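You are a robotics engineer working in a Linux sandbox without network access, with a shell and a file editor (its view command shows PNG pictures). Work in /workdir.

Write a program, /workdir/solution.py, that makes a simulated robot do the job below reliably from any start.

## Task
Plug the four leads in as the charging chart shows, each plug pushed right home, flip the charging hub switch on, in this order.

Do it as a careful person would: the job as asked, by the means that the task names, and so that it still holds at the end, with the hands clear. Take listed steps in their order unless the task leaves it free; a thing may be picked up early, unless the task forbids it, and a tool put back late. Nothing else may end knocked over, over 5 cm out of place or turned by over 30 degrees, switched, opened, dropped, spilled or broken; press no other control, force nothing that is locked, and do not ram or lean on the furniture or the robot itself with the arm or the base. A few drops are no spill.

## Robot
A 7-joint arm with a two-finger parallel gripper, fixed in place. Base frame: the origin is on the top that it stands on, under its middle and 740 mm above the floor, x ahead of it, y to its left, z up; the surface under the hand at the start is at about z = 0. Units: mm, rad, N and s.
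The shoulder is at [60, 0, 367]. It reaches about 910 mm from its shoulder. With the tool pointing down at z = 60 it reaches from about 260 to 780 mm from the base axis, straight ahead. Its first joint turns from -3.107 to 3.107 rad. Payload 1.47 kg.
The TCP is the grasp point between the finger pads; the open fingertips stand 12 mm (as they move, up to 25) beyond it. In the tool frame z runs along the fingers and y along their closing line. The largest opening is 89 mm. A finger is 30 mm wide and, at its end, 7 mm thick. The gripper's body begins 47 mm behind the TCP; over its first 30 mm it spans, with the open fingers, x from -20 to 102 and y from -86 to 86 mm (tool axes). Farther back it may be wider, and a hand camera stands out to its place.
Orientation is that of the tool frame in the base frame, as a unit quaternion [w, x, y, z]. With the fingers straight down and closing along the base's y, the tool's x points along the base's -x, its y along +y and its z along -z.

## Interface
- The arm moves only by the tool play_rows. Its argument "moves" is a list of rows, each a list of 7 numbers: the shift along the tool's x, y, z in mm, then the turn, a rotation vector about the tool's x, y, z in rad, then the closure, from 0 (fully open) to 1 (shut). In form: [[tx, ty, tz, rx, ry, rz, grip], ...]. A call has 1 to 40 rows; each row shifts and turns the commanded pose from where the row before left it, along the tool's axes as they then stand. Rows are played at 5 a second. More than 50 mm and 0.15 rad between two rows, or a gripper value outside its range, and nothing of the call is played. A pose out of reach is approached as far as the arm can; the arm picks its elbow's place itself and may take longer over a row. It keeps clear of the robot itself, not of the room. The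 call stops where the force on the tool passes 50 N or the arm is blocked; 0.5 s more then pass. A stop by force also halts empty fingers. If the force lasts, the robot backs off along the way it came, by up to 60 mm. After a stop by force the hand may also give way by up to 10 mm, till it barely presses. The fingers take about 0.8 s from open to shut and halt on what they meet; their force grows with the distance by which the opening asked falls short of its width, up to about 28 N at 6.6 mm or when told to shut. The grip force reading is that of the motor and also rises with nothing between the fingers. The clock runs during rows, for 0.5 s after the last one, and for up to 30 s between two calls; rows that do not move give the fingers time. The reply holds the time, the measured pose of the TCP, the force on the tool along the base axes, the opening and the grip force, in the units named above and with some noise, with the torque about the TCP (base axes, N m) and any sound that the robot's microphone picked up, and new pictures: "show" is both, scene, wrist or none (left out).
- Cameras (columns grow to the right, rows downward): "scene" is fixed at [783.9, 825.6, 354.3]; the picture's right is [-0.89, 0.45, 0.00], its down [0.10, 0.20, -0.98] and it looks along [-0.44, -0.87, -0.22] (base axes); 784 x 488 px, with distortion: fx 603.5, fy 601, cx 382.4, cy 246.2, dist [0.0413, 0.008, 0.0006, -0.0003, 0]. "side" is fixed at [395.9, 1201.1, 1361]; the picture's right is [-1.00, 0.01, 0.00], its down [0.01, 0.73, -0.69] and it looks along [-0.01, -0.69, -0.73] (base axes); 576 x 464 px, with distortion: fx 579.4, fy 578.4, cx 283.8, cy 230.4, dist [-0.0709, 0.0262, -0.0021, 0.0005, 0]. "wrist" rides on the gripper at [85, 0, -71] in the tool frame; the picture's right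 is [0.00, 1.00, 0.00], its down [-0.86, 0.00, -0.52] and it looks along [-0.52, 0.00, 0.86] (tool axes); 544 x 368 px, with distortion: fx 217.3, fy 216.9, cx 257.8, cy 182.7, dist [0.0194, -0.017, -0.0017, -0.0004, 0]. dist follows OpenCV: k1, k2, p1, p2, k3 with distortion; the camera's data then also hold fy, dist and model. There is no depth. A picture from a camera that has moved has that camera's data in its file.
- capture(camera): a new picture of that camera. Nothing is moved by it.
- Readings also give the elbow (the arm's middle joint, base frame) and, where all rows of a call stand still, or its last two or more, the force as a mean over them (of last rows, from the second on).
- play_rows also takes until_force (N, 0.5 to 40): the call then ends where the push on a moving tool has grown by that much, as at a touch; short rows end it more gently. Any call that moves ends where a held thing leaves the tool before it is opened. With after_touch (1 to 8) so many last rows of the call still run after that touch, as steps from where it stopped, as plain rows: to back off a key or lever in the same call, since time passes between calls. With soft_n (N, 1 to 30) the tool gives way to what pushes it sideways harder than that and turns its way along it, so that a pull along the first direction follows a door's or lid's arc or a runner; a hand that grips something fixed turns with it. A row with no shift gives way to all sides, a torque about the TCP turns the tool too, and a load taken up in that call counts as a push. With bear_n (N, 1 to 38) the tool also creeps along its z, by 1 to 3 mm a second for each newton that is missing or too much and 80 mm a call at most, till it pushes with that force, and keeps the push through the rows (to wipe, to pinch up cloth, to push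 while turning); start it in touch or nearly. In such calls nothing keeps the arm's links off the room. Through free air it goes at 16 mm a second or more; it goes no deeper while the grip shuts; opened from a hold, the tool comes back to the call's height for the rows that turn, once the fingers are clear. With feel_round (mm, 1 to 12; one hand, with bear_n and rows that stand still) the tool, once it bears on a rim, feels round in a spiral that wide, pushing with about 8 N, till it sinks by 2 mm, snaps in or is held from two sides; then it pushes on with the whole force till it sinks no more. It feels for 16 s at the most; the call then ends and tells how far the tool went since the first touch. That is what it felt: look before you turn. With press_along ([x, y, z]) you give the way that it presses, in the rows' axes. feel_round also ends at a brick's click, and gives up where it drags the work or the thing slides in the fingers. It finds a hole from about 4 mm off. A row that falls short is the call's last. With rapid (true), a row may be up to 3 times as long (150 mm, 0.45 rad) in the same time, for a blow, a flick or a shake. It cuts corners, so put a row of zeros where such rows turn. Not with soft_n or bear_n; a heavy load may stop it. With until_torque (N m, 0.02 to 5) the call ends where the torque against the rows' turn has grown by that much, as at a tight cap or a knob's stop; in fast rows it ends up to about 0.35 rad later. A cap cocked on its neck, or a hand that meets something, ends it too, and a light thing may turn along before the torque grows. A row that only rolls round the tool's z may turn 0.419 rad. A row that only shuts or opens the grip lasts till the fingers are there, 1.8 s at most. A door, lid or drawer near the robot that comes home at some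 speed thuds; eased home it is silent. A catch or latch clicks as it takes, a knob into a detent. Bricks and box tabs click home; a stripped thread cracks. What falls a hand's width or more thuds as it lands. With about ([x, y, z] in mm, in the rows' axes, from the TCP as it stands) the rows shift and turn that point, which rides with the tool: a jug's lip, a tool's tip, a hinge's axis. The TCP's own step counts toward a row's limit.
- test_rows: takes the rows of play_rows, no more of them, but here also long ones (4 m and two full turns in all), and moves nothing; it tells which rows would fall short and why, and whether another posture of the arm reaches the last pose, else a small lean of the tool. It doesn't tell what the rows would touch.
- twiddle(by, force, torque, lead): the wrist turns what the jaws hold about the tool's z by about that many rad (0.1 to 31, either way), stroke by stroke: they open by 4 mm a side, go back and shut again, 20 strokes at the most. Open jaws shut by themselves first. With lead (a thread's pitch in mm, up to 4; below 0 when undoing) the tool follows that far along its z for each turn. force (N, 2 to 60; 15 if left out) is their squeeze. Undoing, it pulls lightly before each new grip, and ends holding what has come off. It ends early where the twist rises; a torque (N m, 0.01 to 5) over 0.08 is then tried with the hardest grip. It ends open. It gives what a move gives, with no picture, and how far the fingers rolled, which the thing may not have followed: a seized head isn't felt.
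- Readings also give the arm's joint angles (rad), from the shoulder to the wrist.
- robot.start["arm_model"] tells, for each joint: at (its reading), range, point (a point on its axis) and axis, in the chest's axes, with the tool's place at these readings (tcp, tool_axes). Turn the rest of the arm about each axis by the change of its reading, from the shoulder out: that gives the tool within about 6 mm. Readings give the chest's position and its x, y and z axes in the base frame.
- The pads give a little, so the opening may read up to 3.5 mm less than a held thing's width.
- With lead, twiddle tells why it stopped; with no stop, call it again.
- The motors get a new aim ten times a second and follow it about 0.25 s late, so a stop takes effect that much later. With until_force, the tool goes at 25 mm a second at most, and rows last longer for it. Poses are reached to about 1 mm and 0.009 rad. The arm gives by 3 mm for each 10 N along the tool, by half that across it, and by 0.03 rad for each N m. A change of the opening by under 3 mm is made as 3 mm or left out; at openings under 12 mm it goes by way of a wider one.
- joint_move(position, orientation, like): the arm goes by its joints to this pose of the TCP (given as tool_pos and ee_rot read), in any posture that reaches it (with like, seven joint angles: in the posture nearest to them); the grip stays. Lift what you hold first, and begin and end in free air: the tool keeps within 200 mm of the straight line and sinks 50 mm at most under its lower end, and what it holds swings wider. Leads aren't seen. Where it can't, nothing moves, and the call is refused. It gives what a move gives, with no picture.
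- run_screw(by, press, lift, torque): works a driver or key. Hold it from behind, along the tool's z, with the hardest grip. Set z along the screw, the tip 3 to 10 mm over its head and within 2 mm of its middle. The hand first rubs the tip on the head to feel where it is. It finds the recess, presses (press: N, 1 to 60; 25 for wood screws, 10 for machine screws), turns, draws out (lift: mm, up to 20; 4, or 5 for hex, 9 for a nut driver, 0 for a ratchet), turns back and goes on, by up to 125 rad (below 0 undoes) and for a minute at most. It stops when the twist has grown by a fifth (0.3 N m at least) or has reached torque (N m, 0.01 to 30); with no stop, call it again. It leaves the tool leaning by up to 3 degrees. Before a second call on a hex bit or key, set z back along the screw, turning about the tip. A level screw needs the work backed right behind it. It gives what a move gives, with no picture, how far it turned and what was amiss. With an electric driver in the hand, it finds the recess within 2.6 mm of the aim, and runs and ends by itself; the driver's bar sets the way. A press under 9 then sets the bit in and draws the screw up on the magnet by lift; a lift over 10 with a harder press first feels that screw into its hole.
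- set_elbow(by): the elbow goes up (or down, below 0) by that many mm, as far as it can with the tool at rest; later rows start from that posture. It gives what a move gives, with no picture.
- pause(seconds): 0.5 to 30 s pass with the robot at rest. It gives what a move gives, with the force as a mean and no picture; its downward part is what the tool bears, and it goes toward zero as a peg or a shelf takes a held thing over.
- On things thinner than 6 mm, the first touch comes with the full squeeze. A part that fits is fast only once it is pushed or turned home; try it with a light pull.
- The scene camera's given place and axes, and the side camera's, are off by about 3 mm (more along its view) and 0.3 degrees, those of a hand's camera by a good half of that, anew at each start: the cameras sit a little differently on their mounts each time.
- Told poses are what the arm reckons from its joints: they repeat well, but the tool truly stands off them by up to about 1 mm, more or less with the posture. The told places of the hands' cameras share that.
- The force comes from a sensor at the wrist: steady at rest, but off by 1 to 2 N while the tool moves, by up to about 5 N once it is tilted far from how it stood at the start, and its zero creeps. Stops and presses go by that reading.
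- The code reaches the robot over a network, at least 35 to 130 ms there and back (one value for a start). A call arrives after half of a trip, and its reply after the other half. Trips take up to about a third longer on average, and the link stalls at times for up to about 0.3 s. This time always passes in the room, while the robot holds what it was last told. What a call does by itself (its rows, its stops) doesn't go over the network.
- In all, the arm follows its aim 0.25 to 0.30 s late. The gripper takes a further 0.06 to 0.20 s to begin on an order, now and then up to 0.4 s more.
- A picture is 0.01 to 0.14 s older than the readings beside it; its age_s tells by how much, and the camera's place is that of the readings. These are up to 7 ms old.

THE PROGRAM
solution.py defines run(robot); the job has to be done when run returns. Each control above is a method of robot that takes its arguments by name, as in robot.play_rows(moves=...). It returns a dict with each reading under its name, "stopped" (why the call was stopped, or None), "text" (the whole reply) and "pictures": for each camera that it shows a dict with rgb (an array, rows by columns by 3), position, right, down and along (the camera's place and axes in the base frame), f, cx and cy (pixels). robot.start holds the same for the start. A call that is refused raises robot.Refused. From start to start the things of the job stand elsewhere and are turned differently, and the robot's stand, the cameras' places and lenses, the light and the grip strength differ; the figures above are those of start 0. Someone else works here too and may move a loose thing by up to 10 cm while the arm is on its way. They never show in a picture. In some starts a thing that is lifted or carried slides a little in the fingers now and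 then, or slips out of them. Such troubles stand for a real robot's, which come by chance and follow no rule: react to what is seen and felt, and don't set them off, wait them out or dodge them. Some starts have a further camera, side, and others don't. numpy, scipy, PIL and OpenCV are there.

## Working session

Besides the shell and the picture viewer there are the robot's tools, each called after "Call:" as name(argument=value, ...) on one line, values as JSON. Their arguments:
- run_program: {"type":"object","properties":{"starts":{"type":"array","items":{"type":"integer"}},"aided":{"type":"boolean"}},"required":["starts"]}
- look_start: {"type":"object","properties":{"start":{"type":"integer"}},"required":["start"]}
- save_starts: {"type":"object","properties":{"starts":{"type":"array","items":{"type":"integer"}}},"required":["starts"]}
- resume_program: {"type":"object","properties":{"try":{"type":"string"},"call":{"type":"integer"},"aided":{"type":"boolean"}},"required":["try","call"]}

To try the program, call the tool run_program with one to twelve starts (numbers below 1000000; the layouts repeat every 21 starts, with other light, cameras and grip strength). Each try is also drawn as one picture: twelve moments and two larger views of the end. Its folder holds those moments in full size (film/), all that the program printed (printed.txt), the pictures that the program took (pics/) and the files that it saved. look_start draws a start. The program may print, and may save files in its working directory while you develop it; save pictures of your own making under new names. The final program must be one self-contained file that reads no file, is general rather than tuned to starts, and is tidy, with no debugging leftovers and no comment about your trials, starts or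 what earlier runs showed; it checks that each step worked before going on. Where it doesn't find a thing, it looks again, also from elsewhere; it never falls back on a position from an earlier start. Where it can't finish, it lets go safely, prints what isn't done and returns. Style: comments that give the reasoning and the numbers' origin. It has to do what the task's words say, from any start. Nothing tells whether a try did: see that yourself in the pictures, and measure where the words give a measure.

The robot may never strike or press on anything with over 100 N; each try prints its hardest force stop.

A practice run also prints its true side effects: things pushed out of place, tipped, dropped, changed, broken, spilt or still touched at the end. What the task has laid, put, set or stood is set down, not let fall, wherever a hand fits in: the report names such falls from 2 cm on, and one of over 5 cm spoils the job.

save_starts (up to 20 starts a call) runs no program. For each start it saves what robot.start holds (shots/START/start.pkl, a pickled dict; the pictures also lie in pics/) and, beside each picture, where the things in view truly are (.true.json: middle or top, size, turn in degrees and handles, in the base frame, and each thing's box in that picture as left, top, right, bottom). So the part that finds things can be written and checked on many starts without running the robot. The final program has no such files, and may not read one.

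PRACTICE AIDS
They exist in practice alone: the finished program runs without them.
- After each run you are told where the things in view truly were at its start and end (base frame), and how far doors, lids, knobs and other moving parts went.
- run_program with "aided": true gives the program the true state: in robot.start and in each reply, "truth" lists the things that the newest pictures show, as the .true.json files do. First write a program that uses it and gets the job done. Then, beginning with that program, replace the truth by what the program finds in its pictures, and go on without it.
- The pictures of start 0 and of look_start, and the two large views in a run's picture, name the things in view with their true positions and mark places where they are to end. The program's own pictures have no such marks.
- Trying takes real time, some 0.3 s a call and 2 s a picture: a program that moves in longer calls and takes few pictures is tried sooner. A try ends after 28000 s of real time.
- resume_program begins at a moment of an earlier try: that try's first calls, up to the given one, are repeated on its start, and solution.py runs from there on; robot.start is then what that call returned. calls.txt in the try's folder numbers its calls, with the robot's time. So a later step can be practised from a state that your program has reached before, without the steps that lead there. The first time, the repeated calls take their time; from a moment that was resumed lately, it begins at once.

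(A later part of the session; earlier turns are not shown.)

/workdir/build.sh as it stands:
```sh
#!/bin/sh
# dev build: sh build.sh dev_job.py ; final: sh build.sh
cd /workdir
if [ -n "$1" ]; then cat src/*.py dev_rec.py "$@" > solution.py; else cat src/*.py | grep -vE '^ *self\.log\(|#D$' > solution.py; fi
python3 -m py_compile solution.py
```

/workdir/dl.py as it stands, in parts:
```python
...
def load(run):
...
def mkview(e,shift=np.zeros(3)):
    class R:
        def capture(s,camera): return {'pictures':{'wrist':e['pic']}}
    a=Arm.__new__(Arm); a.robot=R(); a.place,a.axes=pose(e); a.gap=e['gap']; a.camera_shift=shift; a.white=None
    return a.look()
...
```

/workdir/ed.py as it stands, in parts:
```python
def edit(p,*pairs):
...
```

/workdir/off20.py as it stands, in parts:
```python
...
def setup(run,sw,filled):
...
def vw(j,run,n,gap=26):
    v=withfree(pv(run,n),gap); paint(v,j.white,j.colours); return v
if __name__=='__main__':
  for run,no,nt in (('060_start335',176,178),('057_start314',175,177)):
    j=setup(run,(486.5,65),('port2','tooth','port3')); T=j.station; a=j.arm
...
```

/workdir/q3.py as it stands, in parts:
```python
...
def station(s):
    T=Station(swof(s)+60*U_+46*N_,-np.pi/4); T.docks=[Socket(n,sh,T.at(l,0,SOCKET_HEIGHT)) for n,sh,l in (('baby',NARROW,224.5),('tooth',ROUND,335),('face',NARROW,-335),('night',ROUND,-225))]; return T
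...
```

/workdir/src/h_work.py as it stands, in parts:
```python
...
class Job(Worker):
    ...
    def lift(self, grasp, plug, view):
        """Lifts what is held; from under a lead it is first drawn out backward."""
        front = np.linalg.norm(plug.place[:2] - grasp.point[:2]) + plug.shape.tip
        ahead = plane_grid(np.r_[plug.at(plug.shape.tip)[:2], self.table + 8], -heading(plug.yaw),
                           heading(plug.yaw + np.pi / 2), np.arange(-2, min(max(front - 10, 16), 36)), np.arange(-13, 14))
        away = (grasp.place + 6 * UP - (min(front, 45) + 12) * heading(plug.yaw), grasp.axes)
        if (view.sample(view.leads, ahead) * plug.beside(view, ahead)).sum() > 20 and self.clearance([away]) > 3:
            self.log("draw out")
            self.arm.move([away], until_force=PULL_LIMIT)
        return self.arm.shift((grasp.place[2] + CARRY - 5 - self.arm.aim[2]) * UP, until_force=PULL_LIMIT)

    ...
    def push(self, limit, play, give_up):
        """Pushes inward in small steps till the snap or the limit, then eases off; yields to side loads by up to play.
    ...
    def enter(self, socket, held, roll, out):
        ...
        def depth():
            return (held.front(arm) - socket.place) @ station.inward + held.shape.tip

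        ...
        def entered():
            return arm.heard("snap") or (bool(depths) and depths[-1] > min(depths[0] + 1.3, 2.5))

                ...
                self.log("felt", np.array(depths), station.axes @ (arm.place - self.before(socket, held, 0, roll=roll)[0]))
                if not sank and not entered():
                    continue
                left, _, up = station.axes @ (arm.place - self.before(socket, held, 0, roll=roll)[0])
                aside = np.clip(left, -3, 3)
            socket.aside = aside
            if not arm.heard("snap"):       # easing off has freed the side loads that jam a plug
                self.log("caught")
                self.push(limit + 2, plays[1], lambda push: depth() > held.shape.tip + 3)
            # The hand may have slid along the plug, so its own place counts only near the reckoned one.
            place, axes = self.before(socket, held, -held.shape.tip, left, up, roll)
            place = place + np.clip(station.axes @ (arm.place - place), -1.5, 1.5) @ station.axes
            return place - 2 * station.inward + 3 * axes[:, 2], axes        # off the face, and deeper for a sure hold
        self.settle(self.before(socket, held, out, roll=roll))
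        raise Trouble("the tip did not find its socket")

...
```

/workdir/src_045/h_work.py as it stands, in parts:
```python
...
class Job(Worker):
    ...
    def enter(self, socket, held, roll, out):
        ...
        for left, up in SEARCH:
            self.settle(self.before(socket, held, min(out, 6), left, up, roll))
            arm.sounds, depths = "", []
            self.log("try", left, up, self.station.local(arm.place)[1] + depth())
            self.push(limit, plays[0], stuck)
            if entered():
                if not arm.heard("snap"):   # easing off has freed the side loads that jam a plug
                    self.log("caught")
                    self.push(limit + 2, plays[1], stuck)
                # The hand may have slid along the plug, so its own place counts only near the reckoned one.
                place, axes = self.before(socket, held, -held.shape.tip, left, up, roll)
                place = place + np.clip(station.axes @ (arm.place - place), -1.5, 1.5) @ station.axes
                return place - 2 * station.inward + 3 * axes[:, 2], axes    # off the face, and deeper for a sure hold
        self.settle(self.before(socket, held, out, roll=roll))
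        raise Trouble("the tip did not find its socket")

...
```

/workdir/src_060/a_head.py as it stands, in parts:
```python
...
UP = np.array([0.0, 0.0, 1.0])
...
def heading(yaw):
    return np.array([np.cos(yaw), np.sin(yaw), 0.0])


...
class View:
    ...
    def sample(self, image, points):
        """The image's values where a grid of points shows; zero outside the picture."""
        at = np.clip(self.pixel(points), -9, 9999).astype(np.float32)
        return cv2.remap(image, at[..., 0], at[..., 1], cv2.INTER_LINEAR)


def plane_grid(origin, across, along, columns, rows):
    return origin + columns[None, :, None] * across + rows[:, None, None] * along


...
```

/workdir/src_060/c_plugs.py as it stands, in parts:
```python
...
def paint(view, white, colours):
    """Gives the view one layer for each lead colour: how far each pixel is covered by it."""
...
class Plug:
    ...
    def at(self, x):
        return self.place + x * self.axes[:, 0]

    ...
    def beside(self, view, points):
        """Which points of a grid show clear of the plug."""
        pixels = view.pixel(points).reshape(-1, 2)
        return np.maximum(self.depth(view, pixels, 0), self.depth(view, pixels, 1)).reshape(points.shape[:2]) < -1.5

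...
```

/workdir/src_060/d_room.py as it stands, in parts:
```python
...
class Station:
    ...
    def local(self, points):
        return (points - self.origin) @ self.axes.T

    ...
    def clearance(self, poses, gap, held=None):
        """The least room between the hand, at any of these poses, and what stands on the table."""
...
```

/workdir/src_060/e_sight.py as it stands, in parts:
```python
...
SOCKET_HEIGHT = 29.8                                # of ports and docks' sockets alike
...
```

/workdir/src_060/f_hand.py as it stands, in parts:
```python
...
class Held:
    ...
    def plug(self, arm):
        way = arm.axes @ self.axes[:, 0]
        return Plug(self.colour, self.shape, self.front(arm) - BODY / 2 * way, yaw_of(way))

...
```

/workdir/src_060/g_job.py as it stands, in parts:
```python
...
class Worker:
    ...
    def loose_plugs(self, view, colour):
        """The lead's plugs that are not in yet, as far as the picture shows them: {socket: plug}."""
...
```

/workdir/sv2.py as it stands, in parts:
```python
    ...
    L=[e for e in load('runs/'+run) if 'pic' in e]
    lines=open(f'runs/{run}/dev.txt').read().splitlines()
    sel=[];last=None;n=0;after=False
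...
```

View /workdir/v/a.png

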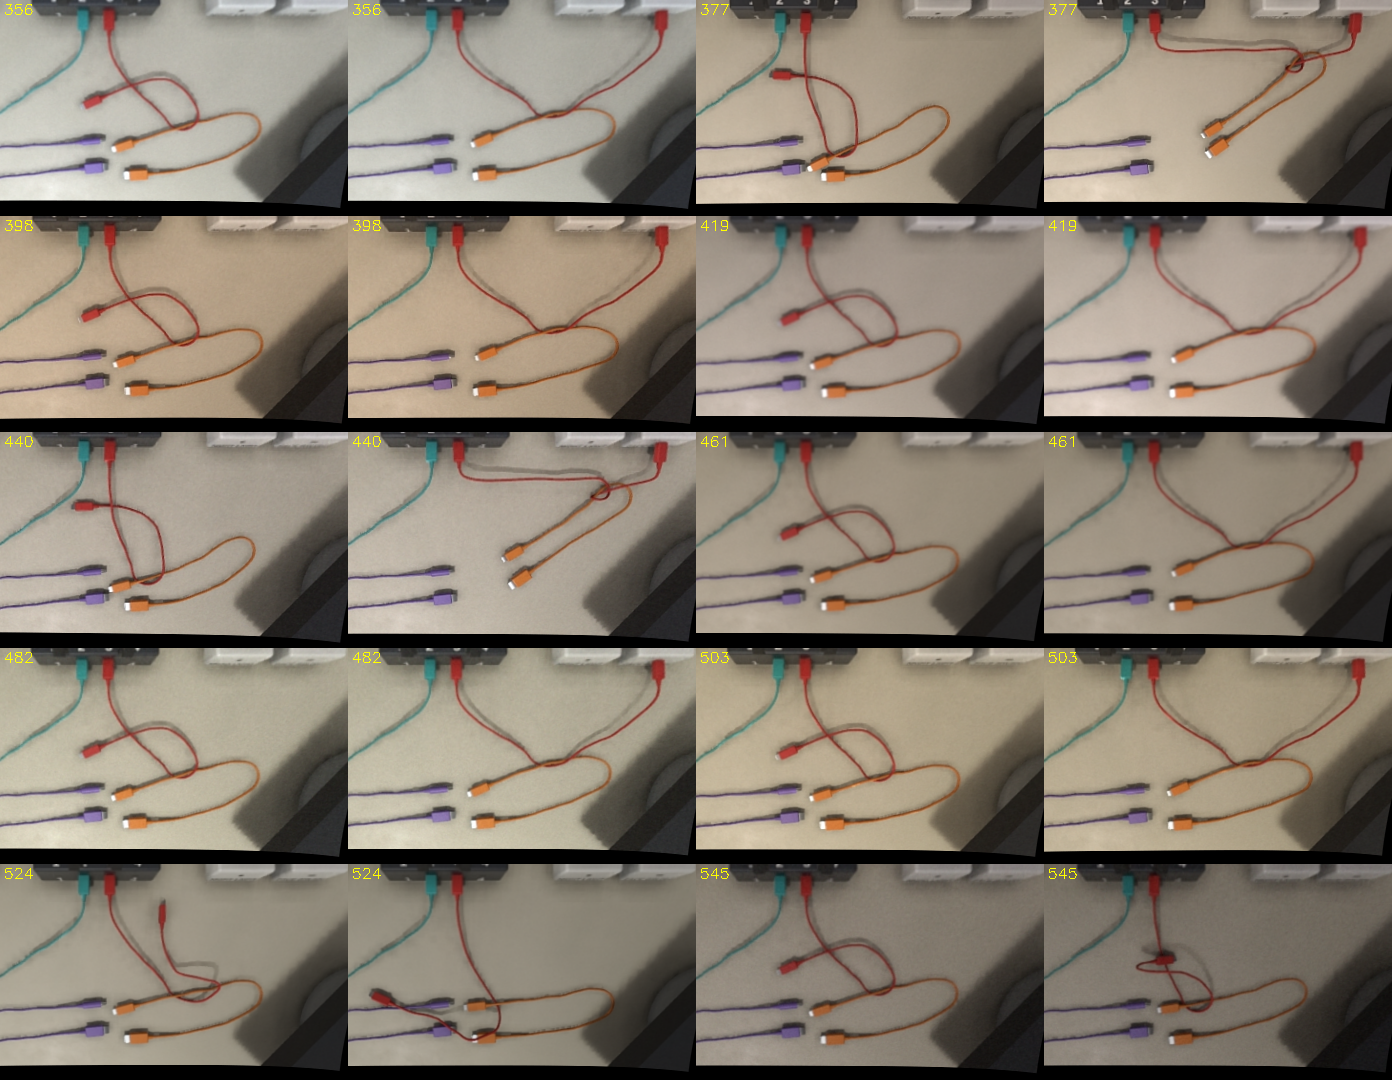

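```bash
cd /workdir; cp src_060/h_work.py src/h_work.py
cat > dr.py <<'E'
from off20 import *
import re
def area(view,plug,front,h,table=0.):
    ahead = plane_grid(np.r_[plug.at(plug.shape.tip)[:2], table + h], -heading(plug.yaw),
                       heading(plug.yaw + np.pi / 2), np.arange(-2, min(max(front - 10, 16), 36)), np.arange(-13, 14))
    return round(float((view.sample(view.leads, ahead) * plug.beside(view, ahead)).sum()))
for s in (356,377,398,419,440,461,482,503,524,545):
    run=f'061_start{s}'; j=setup(run,(486.5,65),('port2','tooth','port3'))
    L=[e for e in load('runs/'+run) if 'pic' in e]
    txt=open(f'runs/{run}/dev.txt').read(); i=int(re.search(r'pic (\d+) top',txt[txt.index('next face'):]).group(1))
    v=mkview(L[i]); paint(v,j.white,j.colours); plug=j.loose_plugs(v,2)[j.station.docks[2]]
    print(s,j.station.local(plug.at(6)).round(),j.station.local(v.place).round(),[area(v,plug,33,h) for h in (8,18,28)])
for run,nt in (('060_start335',178),('057_start314',177)):
    j=setup(run,(486.5,65),('port2','tooth','port3')); v=vw(j,run,nt); plug=j.loose_plugs(v,2)[j.station.docks[2]]
    print(run,j.station.local(plug.at(6)).round(),[area(v,plug,33,h) for h in (8,18,28)])
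E
python3 dr.py; awk '/next face/{n++} n>=2&&n<=3' runs/061_start545/dev.txt | grep -v "travel\|pic " | cut -c1-130 | head -70
```

```text
356 [-23.  19.   4.] [-58.  32. 190.] [78, 124, 175]
377 [-30.  23.   4.] [-65.  38. 190.] [5, 26, 67]
398 [-25.  21.   4.] [-65.  34. 190.] [20, 56, 110]
419 [-25.  20.   4.] [-65.  32. 190.] [59, 115, 171]
440 [-27.  20.   4.] [-65.  34. 190.] [5, 26, 69]
461 [-24.  18.   4.] [-65.  34. 190.] [40, 89, 151]
482 [-26.  22.   4.] [-61.  34. 190.] [68, 116, 167]
503 [-27.  18.   4.] [-61.  34. 190.] [20, 50, 91]
524 [-23.  19.   4.] [-61.  34. 191.] [76, 126, 183]
545 [-26.  21.   4.] [-65.  33. 190.] [42, 89, 147]
060_start335 [-28.  18.   4.] [10, 35, 78]
057_start314 [-25.  24.   4.] [13, 49, 105]
 207  242.1 next face {'port1': 117, 'baby': 148, 'face': -112, 'port4': 112, 'night': 142}
 211  249.3 top <red narrow [  7. 145.] yaw 69 mis 0.02 | err [ 0.3  0.5 -1.2] tilt 85 z [-1.0, 13.0]>
 217  252.9 stereo <red narrow [  7. 144.] yaw 69 mis 0.05 roll 0 dip 4 up -1.5 | err [ 0.4  0.3 -3.1] tilt 85 z [-1.0, 13.0]>
 217  252.9 litter [0.0 0.0]
 219  255.8 hover <red narrow [  7. 144.] yaw 69 mis 0.02 roll 0 dip 4 up 0.3 | err [-0.4  0.5 -1.3] tilt 85 z [-1.0, 13.0]>
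 236  255.8 route -114.18 -0.0 3 [0.0 0.0 0.0]
 239  255.8 route -114.18 -0.0 6 [0.0 0.0 0.0]
 243  264.6 touch [0.4 -0.31 -0.53] [-0.1 -0.1 0.9] STOP 11: the force on the tool
 246  267.8 gap 14.1 2.48
 249  274.8 pressed 14.1 24 -1.0
 251  277.5 true [0.11 0.11 -0.25] 0 
 251  277.5 slide [-1.0 1.0] 14.1
 254  277.5 route -114.29 -0.0 6 [0.0 0.0 0.0]
 256  294.0 true [-0.01 0.29 0.43] 0 
 256  294.0 slide [0.0 0.0] 14.1
 256  294.0 seen [0.75 0.0 -0.75]
 258  295.7 try 0.0 0.0 28.59
 259  297.3   push 30.6 [-0.14 -0.14 -0.2] [0.29 -1.1] 
 260  298.1   push 29.0 [0.21 2.05 -2.8] [-0.28 -1.0] 
 261  298.9   push 28.0 [1.1 6.6 -0.1] [-0.35 -0.9] 
 262  299.7   push 27.5 [2.6 11.5 1.4] [-0.49 -0.8] 
 264  306.4 HARD play_rows stopped in row 2: it sank and bears again, or is held from two sides; the commanded pose is now the mea
 264  306.4 feel True [-0.14 -0.71 -3.5]   it sank and bears again, or is held from two sides; the commanded pose i
 264  306.4 felt [0.57 0.95 0.37] [-0.44 -0.62 -0.28]
 264  306.4 caught
 265  307.1   push 28.9 [-0.07 -0.64 -2.3] [-0.0 0.4] 
 266  307.9   push 27.8 [3.1 5.9 6.4] [-0.64 -1.0] 
 267  308.7   push 27.8 [4.7 10.5 8.8] [-0.71 -0.9] 
 268  309.5   push 27.8 [6.8 17.3 10.4] [-0.64 -1.1] 
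 269  310.3   push 27.8 [8.2 21.5 10.6] [-0.71 -0.9] 
 275  313.5 behind -0.25 0.06
 281  323.0 on the relief 0.0 35.18
 282  326.0   push 16.6 [0.07 0.64 -0.3] [0.23 0.2] 
 283  326.8 finish face False
 287  332.4 not there [-2.24 1.06 1.69 3.08 -1.47 1.32 -1.51] 1 every row is in reach
 288  334.1 not there [-2.24 1.06 1.69 3.08 -1.47 1.32 -1.51] 6 every row is in reach
 289  335.5 not there [-2.24 1.06 1.69 3.08 -1.47 1.32 -1.51] 21 every row is in reach
 289  335.5 not there [-2.26 0.71 1.76 3.01 -1.17 1.0 -1.69] 12 every row is in reach
 290  338.7 not there [-2.26 0.71 1.76 3.01 -1.17 1.0 -1.69] 14 every row is in reach
 295  347.8 not there [-2.26 0.71 1.76 3.01 -1.17 1.0 -1.69] -45 every row is in reach
 296  347.8 not there [-1.86 0.7 1.67 2.96 -1.22 1.19 -1.38] -33 every row is in reach
 298  349.2 not there [-1.86 0.7 1.67 2.96 -1.22 1.19 -1.38] -4 every row is in reach
 300  350.3 not there [-1.86 0.7 1.67 2.96 -1.22 1.19 -1.38] -4 every row is in reach
 301  350.3 not there [-1.84 0.71 1.7 3.0 -1.29 1.21 -1.3] -1 every row is in reach
 303  351.6 not there [-1.84 0.71 1.7 3.0 -1.29 1.21 -1.3] -1 every row is in reach
 305  352.7 not there [-1.84 0.71 1.7 3.0 -1.29 1.21 -1.3] -1 every row is in reach
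 306  352.7 not there [-1.84 0.7 1.59 2.88 -1.11 1.18 -1.51] -7 every row is in reach
 308  354.0 not there [-1.84 0.7 1.59 2.88 -1.11 1.18 -1.51] -7 every row is in reach
 310  355.1 not there [-1.84 0.7 1.59 2.88 -1.11 1.18 -1.51] -7 every row is in reach
 311  355.1 not there [-1.53 0.7 1.49 2.84 -1.15 1.32 -1.3] 5 every row is in reach
 313  356.4 not there [-1.53 0.7 1.49 2.84 -1.15 1.32 -1.3] 5 every row is in reach
 315  357.5 not there [-1.53 0.7 1.49 2.84 -1.15 1.32 -1.3] 5 every row is in reach
 317  357.5 not there [-1.5 0.7 1.51 2.88 -1.21 1.33 -1.22] 6 would fall short: row 1, 2, 3 (row 1: the arm would meet the robot's
 320  358.9 not there [-1.5 0.7 1.51 2.88 -1.21 1.33 -1.22] 6 would fall short: row 1, 2, 3 (row 1: the arm would meet the robot's
 323  360.0 not there [-1.5 0.7 1.51 2.88 -1.21 1.33 -1.22] 6 would fall short: row 1, 2, 3 (row 1: the arm would meet the robot's
 324  360.0 not there [-1.54 0.7 1.43 2.78 -1.06 1.3 -1.41] 2 would fall short: row 1, 2, 3 (row 1: the arm would meet the robot's
 326  361.4 not there [-1.54 0.7 1.43 2.78 -1.06 1.3 -1.41] 2 would fall short: row 1, 2, 3 (row 1: the arm would meet the robot's
 328  362.5 not there [-1.54 0.7 1.43 2.78 -1.06 1.3 -1.41] 2 would fall short: row 1, 2, 3 (row 1: the arm would meet the robot's
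 333  372.4 behind -0.75 0.06
 340  383.6 on the relief 0.0 35.54
 341  386.7   push 16.5 [0.28 0.71 0.1] [-0.2 0.4] 
 342  387.5 finish face False
 353  420.0 TROUBLE the fingers did not get round the plug
 353  420.0 not there [-2.54 0.8 2.06 3.06 -1.11 1.14 -1.8] 4 every row is in reach
 354  421.5 not there [-2.54 0.8 2.06 3.06 -1.11 1.14 -1.8] 7 every row is in reach
 355  423.4 not there [-2.54 0.8 2.06 3.06 -1.11 1.14 -1.8] 9 every row is in reach
 361  436.7 not there [-2.09 0.74 1.88 2.93 -1.07 1.42 -1.58] 5 every row is in reach
 364  441.9 not there [-2.09 0.74 1.88 2.93 -1.07 1.42 -1.58] 5 every row is in reach
 366  444.9 not there [-2.09 0.74 1.88 2.93 -1.07 1.42 -1.58] 5 every row is in reach
 367  446.2 not there [-2.54 0.83 2.12 3.07 -0.97 0.87 -1.83] -1 every row is in reach
```

```bash
cd /workdir; grep station runs/061_start545/dev.txt | cut -c1-200; grep -h -E "felt| feel " runs/061_*/dev.txt runs/055_*/dev.txt | awk '{$1="";$2=""; print}' | cut -c1-75 | paste - - | sed 's/it sank and bears again.*felt/SANK felt/' | cut -c1-150; echo; for s in 356 377 398 419 440 461 482 503 524 545; do echo -n "$s "; grep station runs/061_start$s/dev.txt | awk '{print $20,$21,$22}' | tr '\n' ' '; awk '/next face/{n++} n>=2' runs/061_start$s/dev.txt | grep -m1 -A6 " seen " | awk '{$1="";$2=""; printf "%s;", $0}' | cut -c1-260; echo; done
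```

```text
  15   18.4 station 314.95 [59.6 0.2 29.8] [-60.4 0.3 29.8] [-335.5 0.6 29.8] [224.6 0.1 29.8] [334.6 0.0 29.8] [-335.5 0.6 29.8] [-225.8 0.5 29.8] ['narrow', 'round', 'narrow', 'round']
  feel True [-2.4 -6.4 -10.2] SANK felt [1.42 2.18 2.22 2.74] [0.3 -3.65 -0.33]
  feel False [8.2 7.3 -4.3]	  felt [0.66 0.82 1.6 1.76 3.56] [-1.5 -4.1 1.0]
  feel False [-1.4 1.7 -5.8]	  felt [0.26 1.39 2.32] [0.8 -4.5 1.7]
  feel True [-1.42 0.85 2.0] SANK felt [0.06 0.42 0.57 0.87 1.77] [-0.64 -1.88 -0.8]
  feel True [0.57 -0.14 0.5] SANK felt [-1.67 -1.65 -1.67 -1.59 -1.68 0.92] [0.14 -1.88 1.03]
  feel True [-0.14 -0.71 -3.5] SANK felt [0.57 0.95 0.37] [-0.44 -0.62 -0.28]
  feel True [-0.28 -0.28 0.5] SANK felt [1.6 1.6 1.7 1.7 5.5] [2.8 -6.3 0.9]
  feel False [-0.92 2.9 0.3] the held thing left the tool; the commanded po	  felt [0.7 0.6 0.7 0.7 0.9 13.7] [-4.7 -13.7 3.3]
  feel True [-0.57 0.14 0.2] SANK felt [-0.46 -0.47 -0.46 -0.44 3.55] [-2.1 -4.3 0.2]
  feel True [0.42 -0.0 -0.2] SANK felt [0.29 0.25 0.3 0.24 0.34 2.41] [0.63 -3.11 2.04]
  feel True [0.14 -0.57 0.5] SANK felt [-0.44 -0.52 -0.54 -0.52 3.96] [1.1 -4.3 3.5]
  feel True [0.2 3.0 5.1] SANK felt [-1.04 -1.01 3.55] [0.3 -4.9 -1.3]
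  feel True [0.64 0.07 0.6] SANK felt [0.6 0.6 0.6 0.6 4.7] [-2.8 -5.0 0.3]
  feel True [-0.14 -0.57 0.2] SANK felt [-0.1 -0.1 -0.1 -0.1 5.0] [-0.3 -5.8 2.9]
  feel True [-0.07 -0.64 0.7] SANK felt [-0.89 -0.98 -0.89 0.9] [-2.18 -1.04 -1.95]
  feel True [0.57 -1.98 0.9] SANK felt [0.8 0.8 0.8 0.8 8.2] [2.8 -8.2 6.7]
  feel True [-0.64 -0.07 0.1] heard: snap SANK felt [-0.0 0.1 0.1 0.0 7.8] [0.5 -8.6 -1.2]
  feel True [0.0 -1.27 0.2] SANK felt [0.2 0.4 0.3 0.3 10.3] [3.7 -10.4 3.0]
  feel False [1.4 6.1 -1.4]	  felt [-0.05 -0.04 -0.06 -0.2 -0.31 -0.12] [-0.79 0.01 2.06]
  feel False [-1.6 7.7 -0.2]	  felt [-0.09 -0.07 -0.11 -0.09 -0.21] [0.8 0.1 4.4]
  feel False [-0.8 6.5 0.4]	  felt [-0.06 -0.11 -0.12 -0.16 -0.17] [-0.65 0.29 -1.84]
  feel True [0.14 0.71 0.5] SANK felt [-0.55 -0.54 -0.54 -0.49 3.84] [-3.1 -4.2 -0.9]
  feel True [1.06 0.5 -0.7] SANK felt [-1.6 -1.61 -1.57 -1.51 1.64] [-0.51 -2.76 -1.09]
  feel False [-1.8 7.6 -0.7]	  felt [-0.24 -0.32 -0.23 -0.2 0.18] [-0.23 -0.29 1.19]
  feel False [-0.2 5.4 -1.1]	  felt [0.03 0.03 -0.0 0.01 -0.0 0.12] [-0.3 -0.2 4.3]
  feel False [2.1 4.9 1.4]	  felt [-0.12 0.29 0.26 0.18 0.22] [1.53 -0.36 -3.21]
  feel False [-2.3 8.2 2.0]	  felt [-0.38 -0.39 -0.39 -0.65 -0.6 -0.48] [1.02 0.46 -0.13]
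  feel False [-2.1 6.1 -0.8]	  felt [-0.45 -0.47 -0.37 -0.31 0.47] [-1.74 -0.32 1.97]
  feel False [-0.4 6.8 1.7]	  felt [0.26 0.27 0.39 0.34 0.32 0.69] [1.09 -0.61 -1.23]
  feel False [-1.1 7.0 0.1]	  felt [0.86 0.77 0.83 1.0 1.24] [-1.19 -1.33 -0.14]
  feel False [-0.4 6.9 2.4]	  felt [1.08 1.04 1.08 1.34 1.33] [0.72 -1.4 1.66]
  feel False [-2.4 7.6 0.5]	  felt [1.32 1.29 1.29 1.27 1.26 1.71] [-0.76 -1.75 -0.74]
  feel True [-0.21 -2.19 -0.4] SANK felt [0.1 0.1 0.4 0.2 7.8] [4.9 -7.9 2.1]
  feel False [-1.6 6.9 1.3]	  felt [-0.01 0.02 0.04 -0.01 0.07] [-0.68 -0.28 0.74]
  feel False [-1.2 8.7 1.4]	  felt [-0.02 -0.07 -0.05 0.06 1.26] [-0.96 -1.27 2.94]
  feel True [0.49 0.21 -0.1] SANK felt [1.3 1.2 1.3 1.0 8.6] [3.3 -8.8 -4.2]
  feel True [0.35 -1.34 -0.4] SANK felt [0.9 0.9 0.9 0.9 1.0 9.0] [1.6 -9.1 3.2]
  feel False [-0.6 7.9 2.0]	  felt [1.46 1.53 1.59 1.65 1.38] [0.86 -1.45 -1.16]
  feel False [0.9 7.7 0.7]	  felt [1.38 1.33 1.31 1.39 1.76] [-0.41 -1.87 1.64]
  feel False [-2.1 7.1 1.4]	  felt [1.47 1.41 1.61 1.52 1.61] [-0.63 -1.66 -3.36]
  feel False [1.8 5.5 0.7]	  felt [0.18 0.19 0.11 0.12 0.14 0.34] [-0.97 -0.46 -2.4]
  feel True [0.07 -0.49 0.0] SANK felt [0.3 0.4 0.3 0.4 7.7] [3.8 -7.8 7.0]
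  feel True [1.13 0.14 -0.1] SANK felt [1.8 1.8 1.7 1.7 1.7 8.9] [-5.6 -9.7 1.3]
  feel True [-0.35 -0.64 1.0] SANK felt [-0.19 -0.2 -0.18 -0.2 2.56] [-2.95 -2.56 1.0]
  feel True [-1.27 -0.0 0.4] SANK felt [-1.28 -1.29 -1.31 -1.33 3.57] [-1.8 -5.6 -0.6]
  feel True [0.92 -0.78 -3.2] SANK felt [1.3 1.3 1.4 1.4 5.2] [0.7 -5.2 1.6]
  feel False [4.7 7.9 1.4]	  felt [1.3 1.3 1.4 1.3 7.7] [2.8 -7.9 5.5]
  feel True [0.14 -0.28 1.6] SANK felt [0.2 0.2 0.3 0.2 5.3] [-0.2 -5.8 -2.3]
  feel True [-0.28 -0.0 0.8] heard: snap SANK felt [-2.06 -2.02 -2.05 -2.02 3.41] [2.0 -4.6 -0.9]
  feel True [-0.64 0.49 1.0] SANK felt [0.8 0.9 0.9 0.8 5.1] [3.7 -5.8 -0.6]
  feel True [-0.14 -0.14 0.9] SANK felt [1.3 1.3 1.3 6.2] [2.1 -6.4 2.4]
  feel True [-0.49 -0.92 -0.8] SANK felt [0.2 0.13 0.14 3.63] [1.74 -3.89 2.56]
  feel True [0.14 -0.42 0.4] SANK felt [0.3 0.3 0.4 5.0] [-0.4 -5.2 3.5]
  feel True [0.28 0.57 0.4] SANK felt [-0.13 -0.04 -0.03 -0.03 2.67] [-0.15 -3.68 3.88]
  feel True [0.28 -1.84 -0.3] heard: snap SANK felt [-0.8 -0.8 -0.7 7.4] [-1.0 -7.4 1.6]
  feel True [-0.07 -1.06 -0.2] heard: snap SANK felt [0.2 0.3 0.3 5.9] [-3.2 -6.6 0.5]
  feel True [0.78 0.35 -0.2] SANK felt [0.4 0.3 0.4 0.3 4.0] [-0.5 -4.6 2.5]
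  feel True [0.07 -0.49 -0.2] SANK felt [0.7 0.7 0.7 0.7 4.3] [-3.3 -4.8 -0.2]
  feel True [0.28 0.14 -0.4] SANK felt [-0.0 0.0 -0.0 0.1 5.1] [-2.1 -5.8 -2.5]
  feel True [-0.71 -0.42 2.5] SANK felt [1.4 2.32 2.41 2.61] [-0.11 -2.66 -1.05]
  feel True [0.42 -0.43 -0.4] SANK felt [-0.4 -0.4 -0.4 -0.4 6.7] [-3.2 -7.1 -0.7]
  feel True [-0.0 -0.99 -1.0] SANK felt [-2.4 -2.45 -2.44 1.07] [-1.77 -3.07 1.42]
  feel True [0.57 0.42 0.3] SANK felt [-0.26 -0.33 -0.33 -0.3 3.67] [-0.1 -4.5 -1.6]
  feel True [-0.07 -0.21 0.9] SANK felt [1.1 1.1 1.1 1.1 4.9] [3.5 -5.4 0.0]
  feel True [0.14 0.28 0.5] SANK felt [-0.48 -0.36 -0.43 -0.39 -0.42 1.71] [1.66 -2.83 -0.33]
  feel True [0.49 -0.92 0.1] SANK felt [-0.4 -0.33 -0.35 -0.29 3.69] [-0.73 -3.69 -2.21]
  feel True [-0.35 -0.35 0.0] SANK felt [-1.0 -1.0 -1.1 6.1] [-0.2 -6.5 2.0]
  feel True [-0.56 -1.7 2.5] SANK felt [0.0 0.66 0.63 0.65 1.32] [0.51 -1.34 -0.75]

356 [-335.6 1.2 29.8]   seen [0.0 0.0 0.75];  try 0.0 0.0 28.27;  push 29.7 [-0.6 -0.4 -5.9] [-0.49 -1.0];  push 27.9 [0.1 0.0 -9.7] [-0.34 -0.8];  push 26.7 [1.9 7.7 7.3] [-0.9 -1.7];  push 26.1 [2.3 10.3 1.5] [-1.11 -1.9];  push 25.8 [4.1 15.6 2.4] [-0.83 -1.7];

377 [-336.6 1.4 29.8]   seen [1.5 0.0 0.0];  try 0.0 0.0 28.15;  push 30.5 [-0.3 3.5 11.8] [0.56 -1.5];  push 29.4 [3.6 0.8 -11.7] [0.14 -0.3];  push 27.9 [1.71 3.53 -0.1] [0.34 -1.0];  push 27.2 [-2.1 5.7 -1.9] [0.48 -1.5];  push 26.5 [1.6 6.6 -15.3] [0.06 -1.8];

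398 [-334.8 -0.1 29.8]   seen [0.25 -0.0 -0.5];  try 0.0 0.0 29.09;  push 32.2 [-0.14 -0.57 -2.0] [0.56 -0.5];  push 30.3 [-0.35 1.77 -0.7] [0.48 -0.4];  push 28.2 [1.5 6.3 11.6] [-0.02 -0.6];  push 26.6 [0.6 7.4 10.3] [-0.37 -0.5];  push 24.5 [0.0 5.7 -1.5] [-0.52 -0.5] heard: snap

419 [-335.6 0.1 29.8]   seen [0.5 -0.0 -0.5];  try 0.0 0.0 28.73;  push 31.4 [0.14 0.0 -2.6] [-0.84 -0.6];  push 29.7 [-1.3 -0.6 -9.5] [-0.34 -0.2];  push 28.1 [1.0 5.6 0.6] [-0.76 -1.3];  push 27.5 [2.7 8.7 1.4] [-0.83 -1.4];  push 24.9 [1.9 8.8 1.5] [-0.69 -1.1];

440 [-334.9 1.7 29.8]   seen [-1.0 -0.0 0.5];  try 0.0 0.0 28.38;  push 27.4 [-1.2 1.8 13.0] [0.05 -1.4];  push 26.3 [4.0 -0.4 -15.2] [-0.02 -0.1];  push 25.6 [-0.6 4.7 -0.1] [0.34 -0.4];  push 24.4 [4.1 4.0 -15.3] [0.21 -1.2];  push 23.9 [0.7 8.3 -2.3] [0.14 -1.8];

461 [-334.8 2.1 29.8]   seen [0.75 -0.0 0.25];  try 0.0 0.0 28.13;  push 26.4 [1.2 3.9 13.8] [0.11 -1.2];  push 25.5 [1.7 7.1 10.1] [-0.24 -1.3];  push 24.8 [2.8 8.6 3.2] [-0.38 -1.0];  push 24.1 [2.5 11.3 1.1] [-0.09 -1.0];  push 23.4 [4.2 15.5 1.8] [-0.02 -1.1];

482 [-335.2 0.8 29.8]   seen [0.25 -0.0 -1.0];  try 0.0 0.0 28.5;  push 31.0 [0.14 0.0 -0.5] [0.0 -0.9];  push 29.5 [-0.71 2.12 -2.3] [-0.42 -1.0];  push 28.1 [1.1 7.7 4.4] [-0.84 -1.5];  push 27.1 [2.6 12.7 11.4] [-1.12 -1.7];  feel False [-1.4 1.7 -5.8];

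503 [-334.4 1.6 29.8]   seen None;  try 0.0 0.0 28.59;  push 28.2 [-0.5 -1.1 -11.9] [-0.42 -0.1];  push 27.1 [1.5 7.1 12.4] [-0.49 -0.6];  push 26.0 [0.6 4.2 -10.0] [-1.13 -0.8];  push 25.5 [2.3 12.0 5.2] [-0.92 -1.3];  push 25.5 [5.0 18.9 4.6] [-1.2 -1.3];

524 [-336.1 0.4 29.8]   seen [0.0 0.0 -1.25];  try 0.0 0.0 33.62;  push 32.6 [0.28 0.28 -1.3] [0.2 -0.5];  push 32.6 [-0.13 2.55 -2.8] [0.12 -0.4];  push 32.5 [-1.7 6.9 0.9] [0.19 -0.5];  push 31.3 [-1.5 8.6 -0.8] [0.26 -0.2];  push 30.7 [-1.7 10.9 1.8] [0.12 -0.2];

545 [-335.5 0.6 29.8]   seen [0.75 0.0 -0.75];  try 0.0 0.0 28.59;  push 30.6 [-0.14 -0.14 -0.2] [0.29 -1.1];  push 29.0 [0.21 2.05 -2.8] [-0.28 -1.0];  push 28.0 [1.1 6.6 -0.1] [-0.35 -0.9];  push 27.5 [2.6 11.5 1.4] [-0.49 -0.8];  HARD play_rows stopped in row 2: it sank and bear
```

```bash
cd /workdir; for f in runs/0{4[2-9],5*,6*}_*/dev.txt; do awk '/on the relief/{g=$6} / finish /{ if(g!="") printf "%s:%s:%s ", g,$4,$5; g=""}' $f; done | tr ' ' '\n' | awk -F: '{k=($1<0.8)?"empty":(($1<4)?"thin":"relief"); c[k" "$3]++} END{for(i in c) print i,c[i]}'; python3 - <<'E'
from ed import edit
edit('src/h_work.py',
('''        ahead = plane_grid(np.r_[plug.at(plug.shape.tip)[:2], self.table + 8], -heading(plug.yaw),
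                           heading(plug.yaw + np.pi / 2), np.arange(-2, min(max(front - 10, 16), 36)), np.arange(-13, 14))
        away = (grasp.place + 6 * UP - (min(front, 45) + 12) * heading(plug.yaw), grasp.axes)
        if (view.sample(view.leads, ahead) * plug.beside(view, ahead)).sum() > 20 and self.clearance([away]) > 3:
''','''        ahead = plane_grid(np.r_[plug.at(plug.shape.tip)[:2], self.table], -heading(plug.yaw),
                           heading(plug.yaw + np.pi / 2), np.arange(-2, min(max(front - 10, 16), 36)), np.arange(-13, 14))
        # Such a lead lies right on the plug, or hangs over it from a socket and so shows farther ahead.
        covered = max((view.sample(view.leads, over) * plug.beside(view, over)).sum()
                      for over in (ahead + 8 * UP, ahead + SOCKET_HEIGHT * UP))
        away = (grasp.place + 6 * UP - (min(front, 45) + 12) * heading(plug.yaw), grasp.axes)
        if covered > 20 and self.clearance([away]) > 3:
'''),
('''                self.push(limit + 2, plays[1], lambda push: depth() > held.shape.tip + 3)
''','''                self.push(limit + 2, plays[1], stuck)
                if not entered():       # it had only stuck on the rim
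                    continue
'''))
E
sed -n '/def enter/,/def push_from/p' src/h_work.py
```

```text
relief False 8
relief True 62
thin False 1
thin True 3
empty False 22
    def enter(self, socket, held, roll, out):
        """Gets the tip into its socket, feeling for it where it meets the face, and pushes as the grip allows.

        Gives the tool's pose for taking the plug again."""
        arm, station = self.arm, self.station
        # The stiff arm near its base has to yield to the socket; the stretched one does, and has to be kept in line.
        limit, plays, drift = (GRIP_PUSH, (3.0, 3.0), 0.0) if socket.is_near else (FAR_PUSH, (1.5, 0.3), DRIFT)

        def depth():
            return (held.front(arm) - socket.place) @ station.inward + held.shape.tip

        def stuck(push):    # a tip that has entered goes on by 2 mm or more as the push grows to 11 N
            if push > 2.5:
                depths.append(depth())
            return depth() > held.shape.tip + 3 or (push > 11 and not entered())

        def entered():
            return arm.heard("snap") or (bool(depths) and depths[-1] > min(depths[0] + 1.3, 2.5))

        for aside, higher in ROUND_AIMS if held.shape.round else FLAT_AIMS:
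            left, up = aside - drift * np.sign(station.left @ socket.place), higher + drift
            self.settle(self.before(socket, held, min(out, 6), left, up, roll))
            arm.sounds, depths = "", []
            self.log("try", left, up, self.station.local(arm.place)[1] + depth())
            self.push(limit, plays[0], stuck)
            if not entered():
                if held.shape.round:
                    continue
                sank = self.feel_for_socket()
                depths.append(depth())
                self.log("felt", np.array(depths), station.axes @ (arm.place - self.before(socket, held, 0, roll=roll)[0]))
                if not sank and not entered():
                    continue
                left, _, up = station.axes @ (arm.place - self.before(socket, held, 0, roll=roll)[0])
                aside = np.clip(left, -3, 3)
            socket.aside = aside
            if not arm.heard("snap"):       # easing off has freed the side loads that jam a plug
                self.log("caught")
                self.push(limit + 2, plays[1], stuck)
                if not entered():       # it had only stuck on the rim
                    continue
            # The hand may have slid along the plug, so its own place counts only near the reckoned one.
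            place, axes = self.before(socket, held, -held.shape.tip, left, up, roll)
            place = place + np.clip(station.axes @ (arm.place - place), -1.5, 1.5) @ station.axes
            return place - 2 * station.inward + 3 * axes[:, 2], axes        # off the face, and deeper for a sure hold
        self.settle(self.before(socket, held, out, roll=roll))
        raise Trouble("the tip did not find its socket")

    def push_from_behind(self, socket):
```

```bash
cd /workdir; for f in runs/0{4[2-9],5*,6*}_*/dev.txt; do awk -v F=$f '/on the relief/{g=$6; if(g<0.8){e=1}} e&&/taken out|TROUBLE|finish .* True/{print F, $0; e=0}' $f; done | cut -c1-150
```

```text
runs/046_start147/dev.txt  360  447.8 TROUBLE the fingers did not get round the plug
runs/055_start194/dev.txt  173  218.9 TROUBLE the fingers did not get round the plug
runs/055_start197/dev.txt  194  280.1 TROUBLE the fingers did not get round the plug
runs/055_start197/dev.txt 1195 1800.8 TROUBLE the fingers did not get round the plug
runs/055_start197/dev.txt 1436 2194.7 TROUBLE the fingers did not get round the plug
runs/055_start197/dev.txt 1612 2453.6 TROUBLE the fingers did not get round the plug
runs/061_start377/dev.txt  345  417.3 TROUBLE the fingers did not get round the plug
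runs/061_start377/dev.txt  435  534.5 TROUBLE the fingers did not get round the plug
runs/061_start377/dev.txt  700  838.1 TROUBLE the fingers did not get round the plug
runs/061_start545/dev.txt  353  420.0 TROUBLE the fingers did not get round the plug
```

```bash
cd /workdir; sh build.sh dev_job.py
```

```text
(no output)
```

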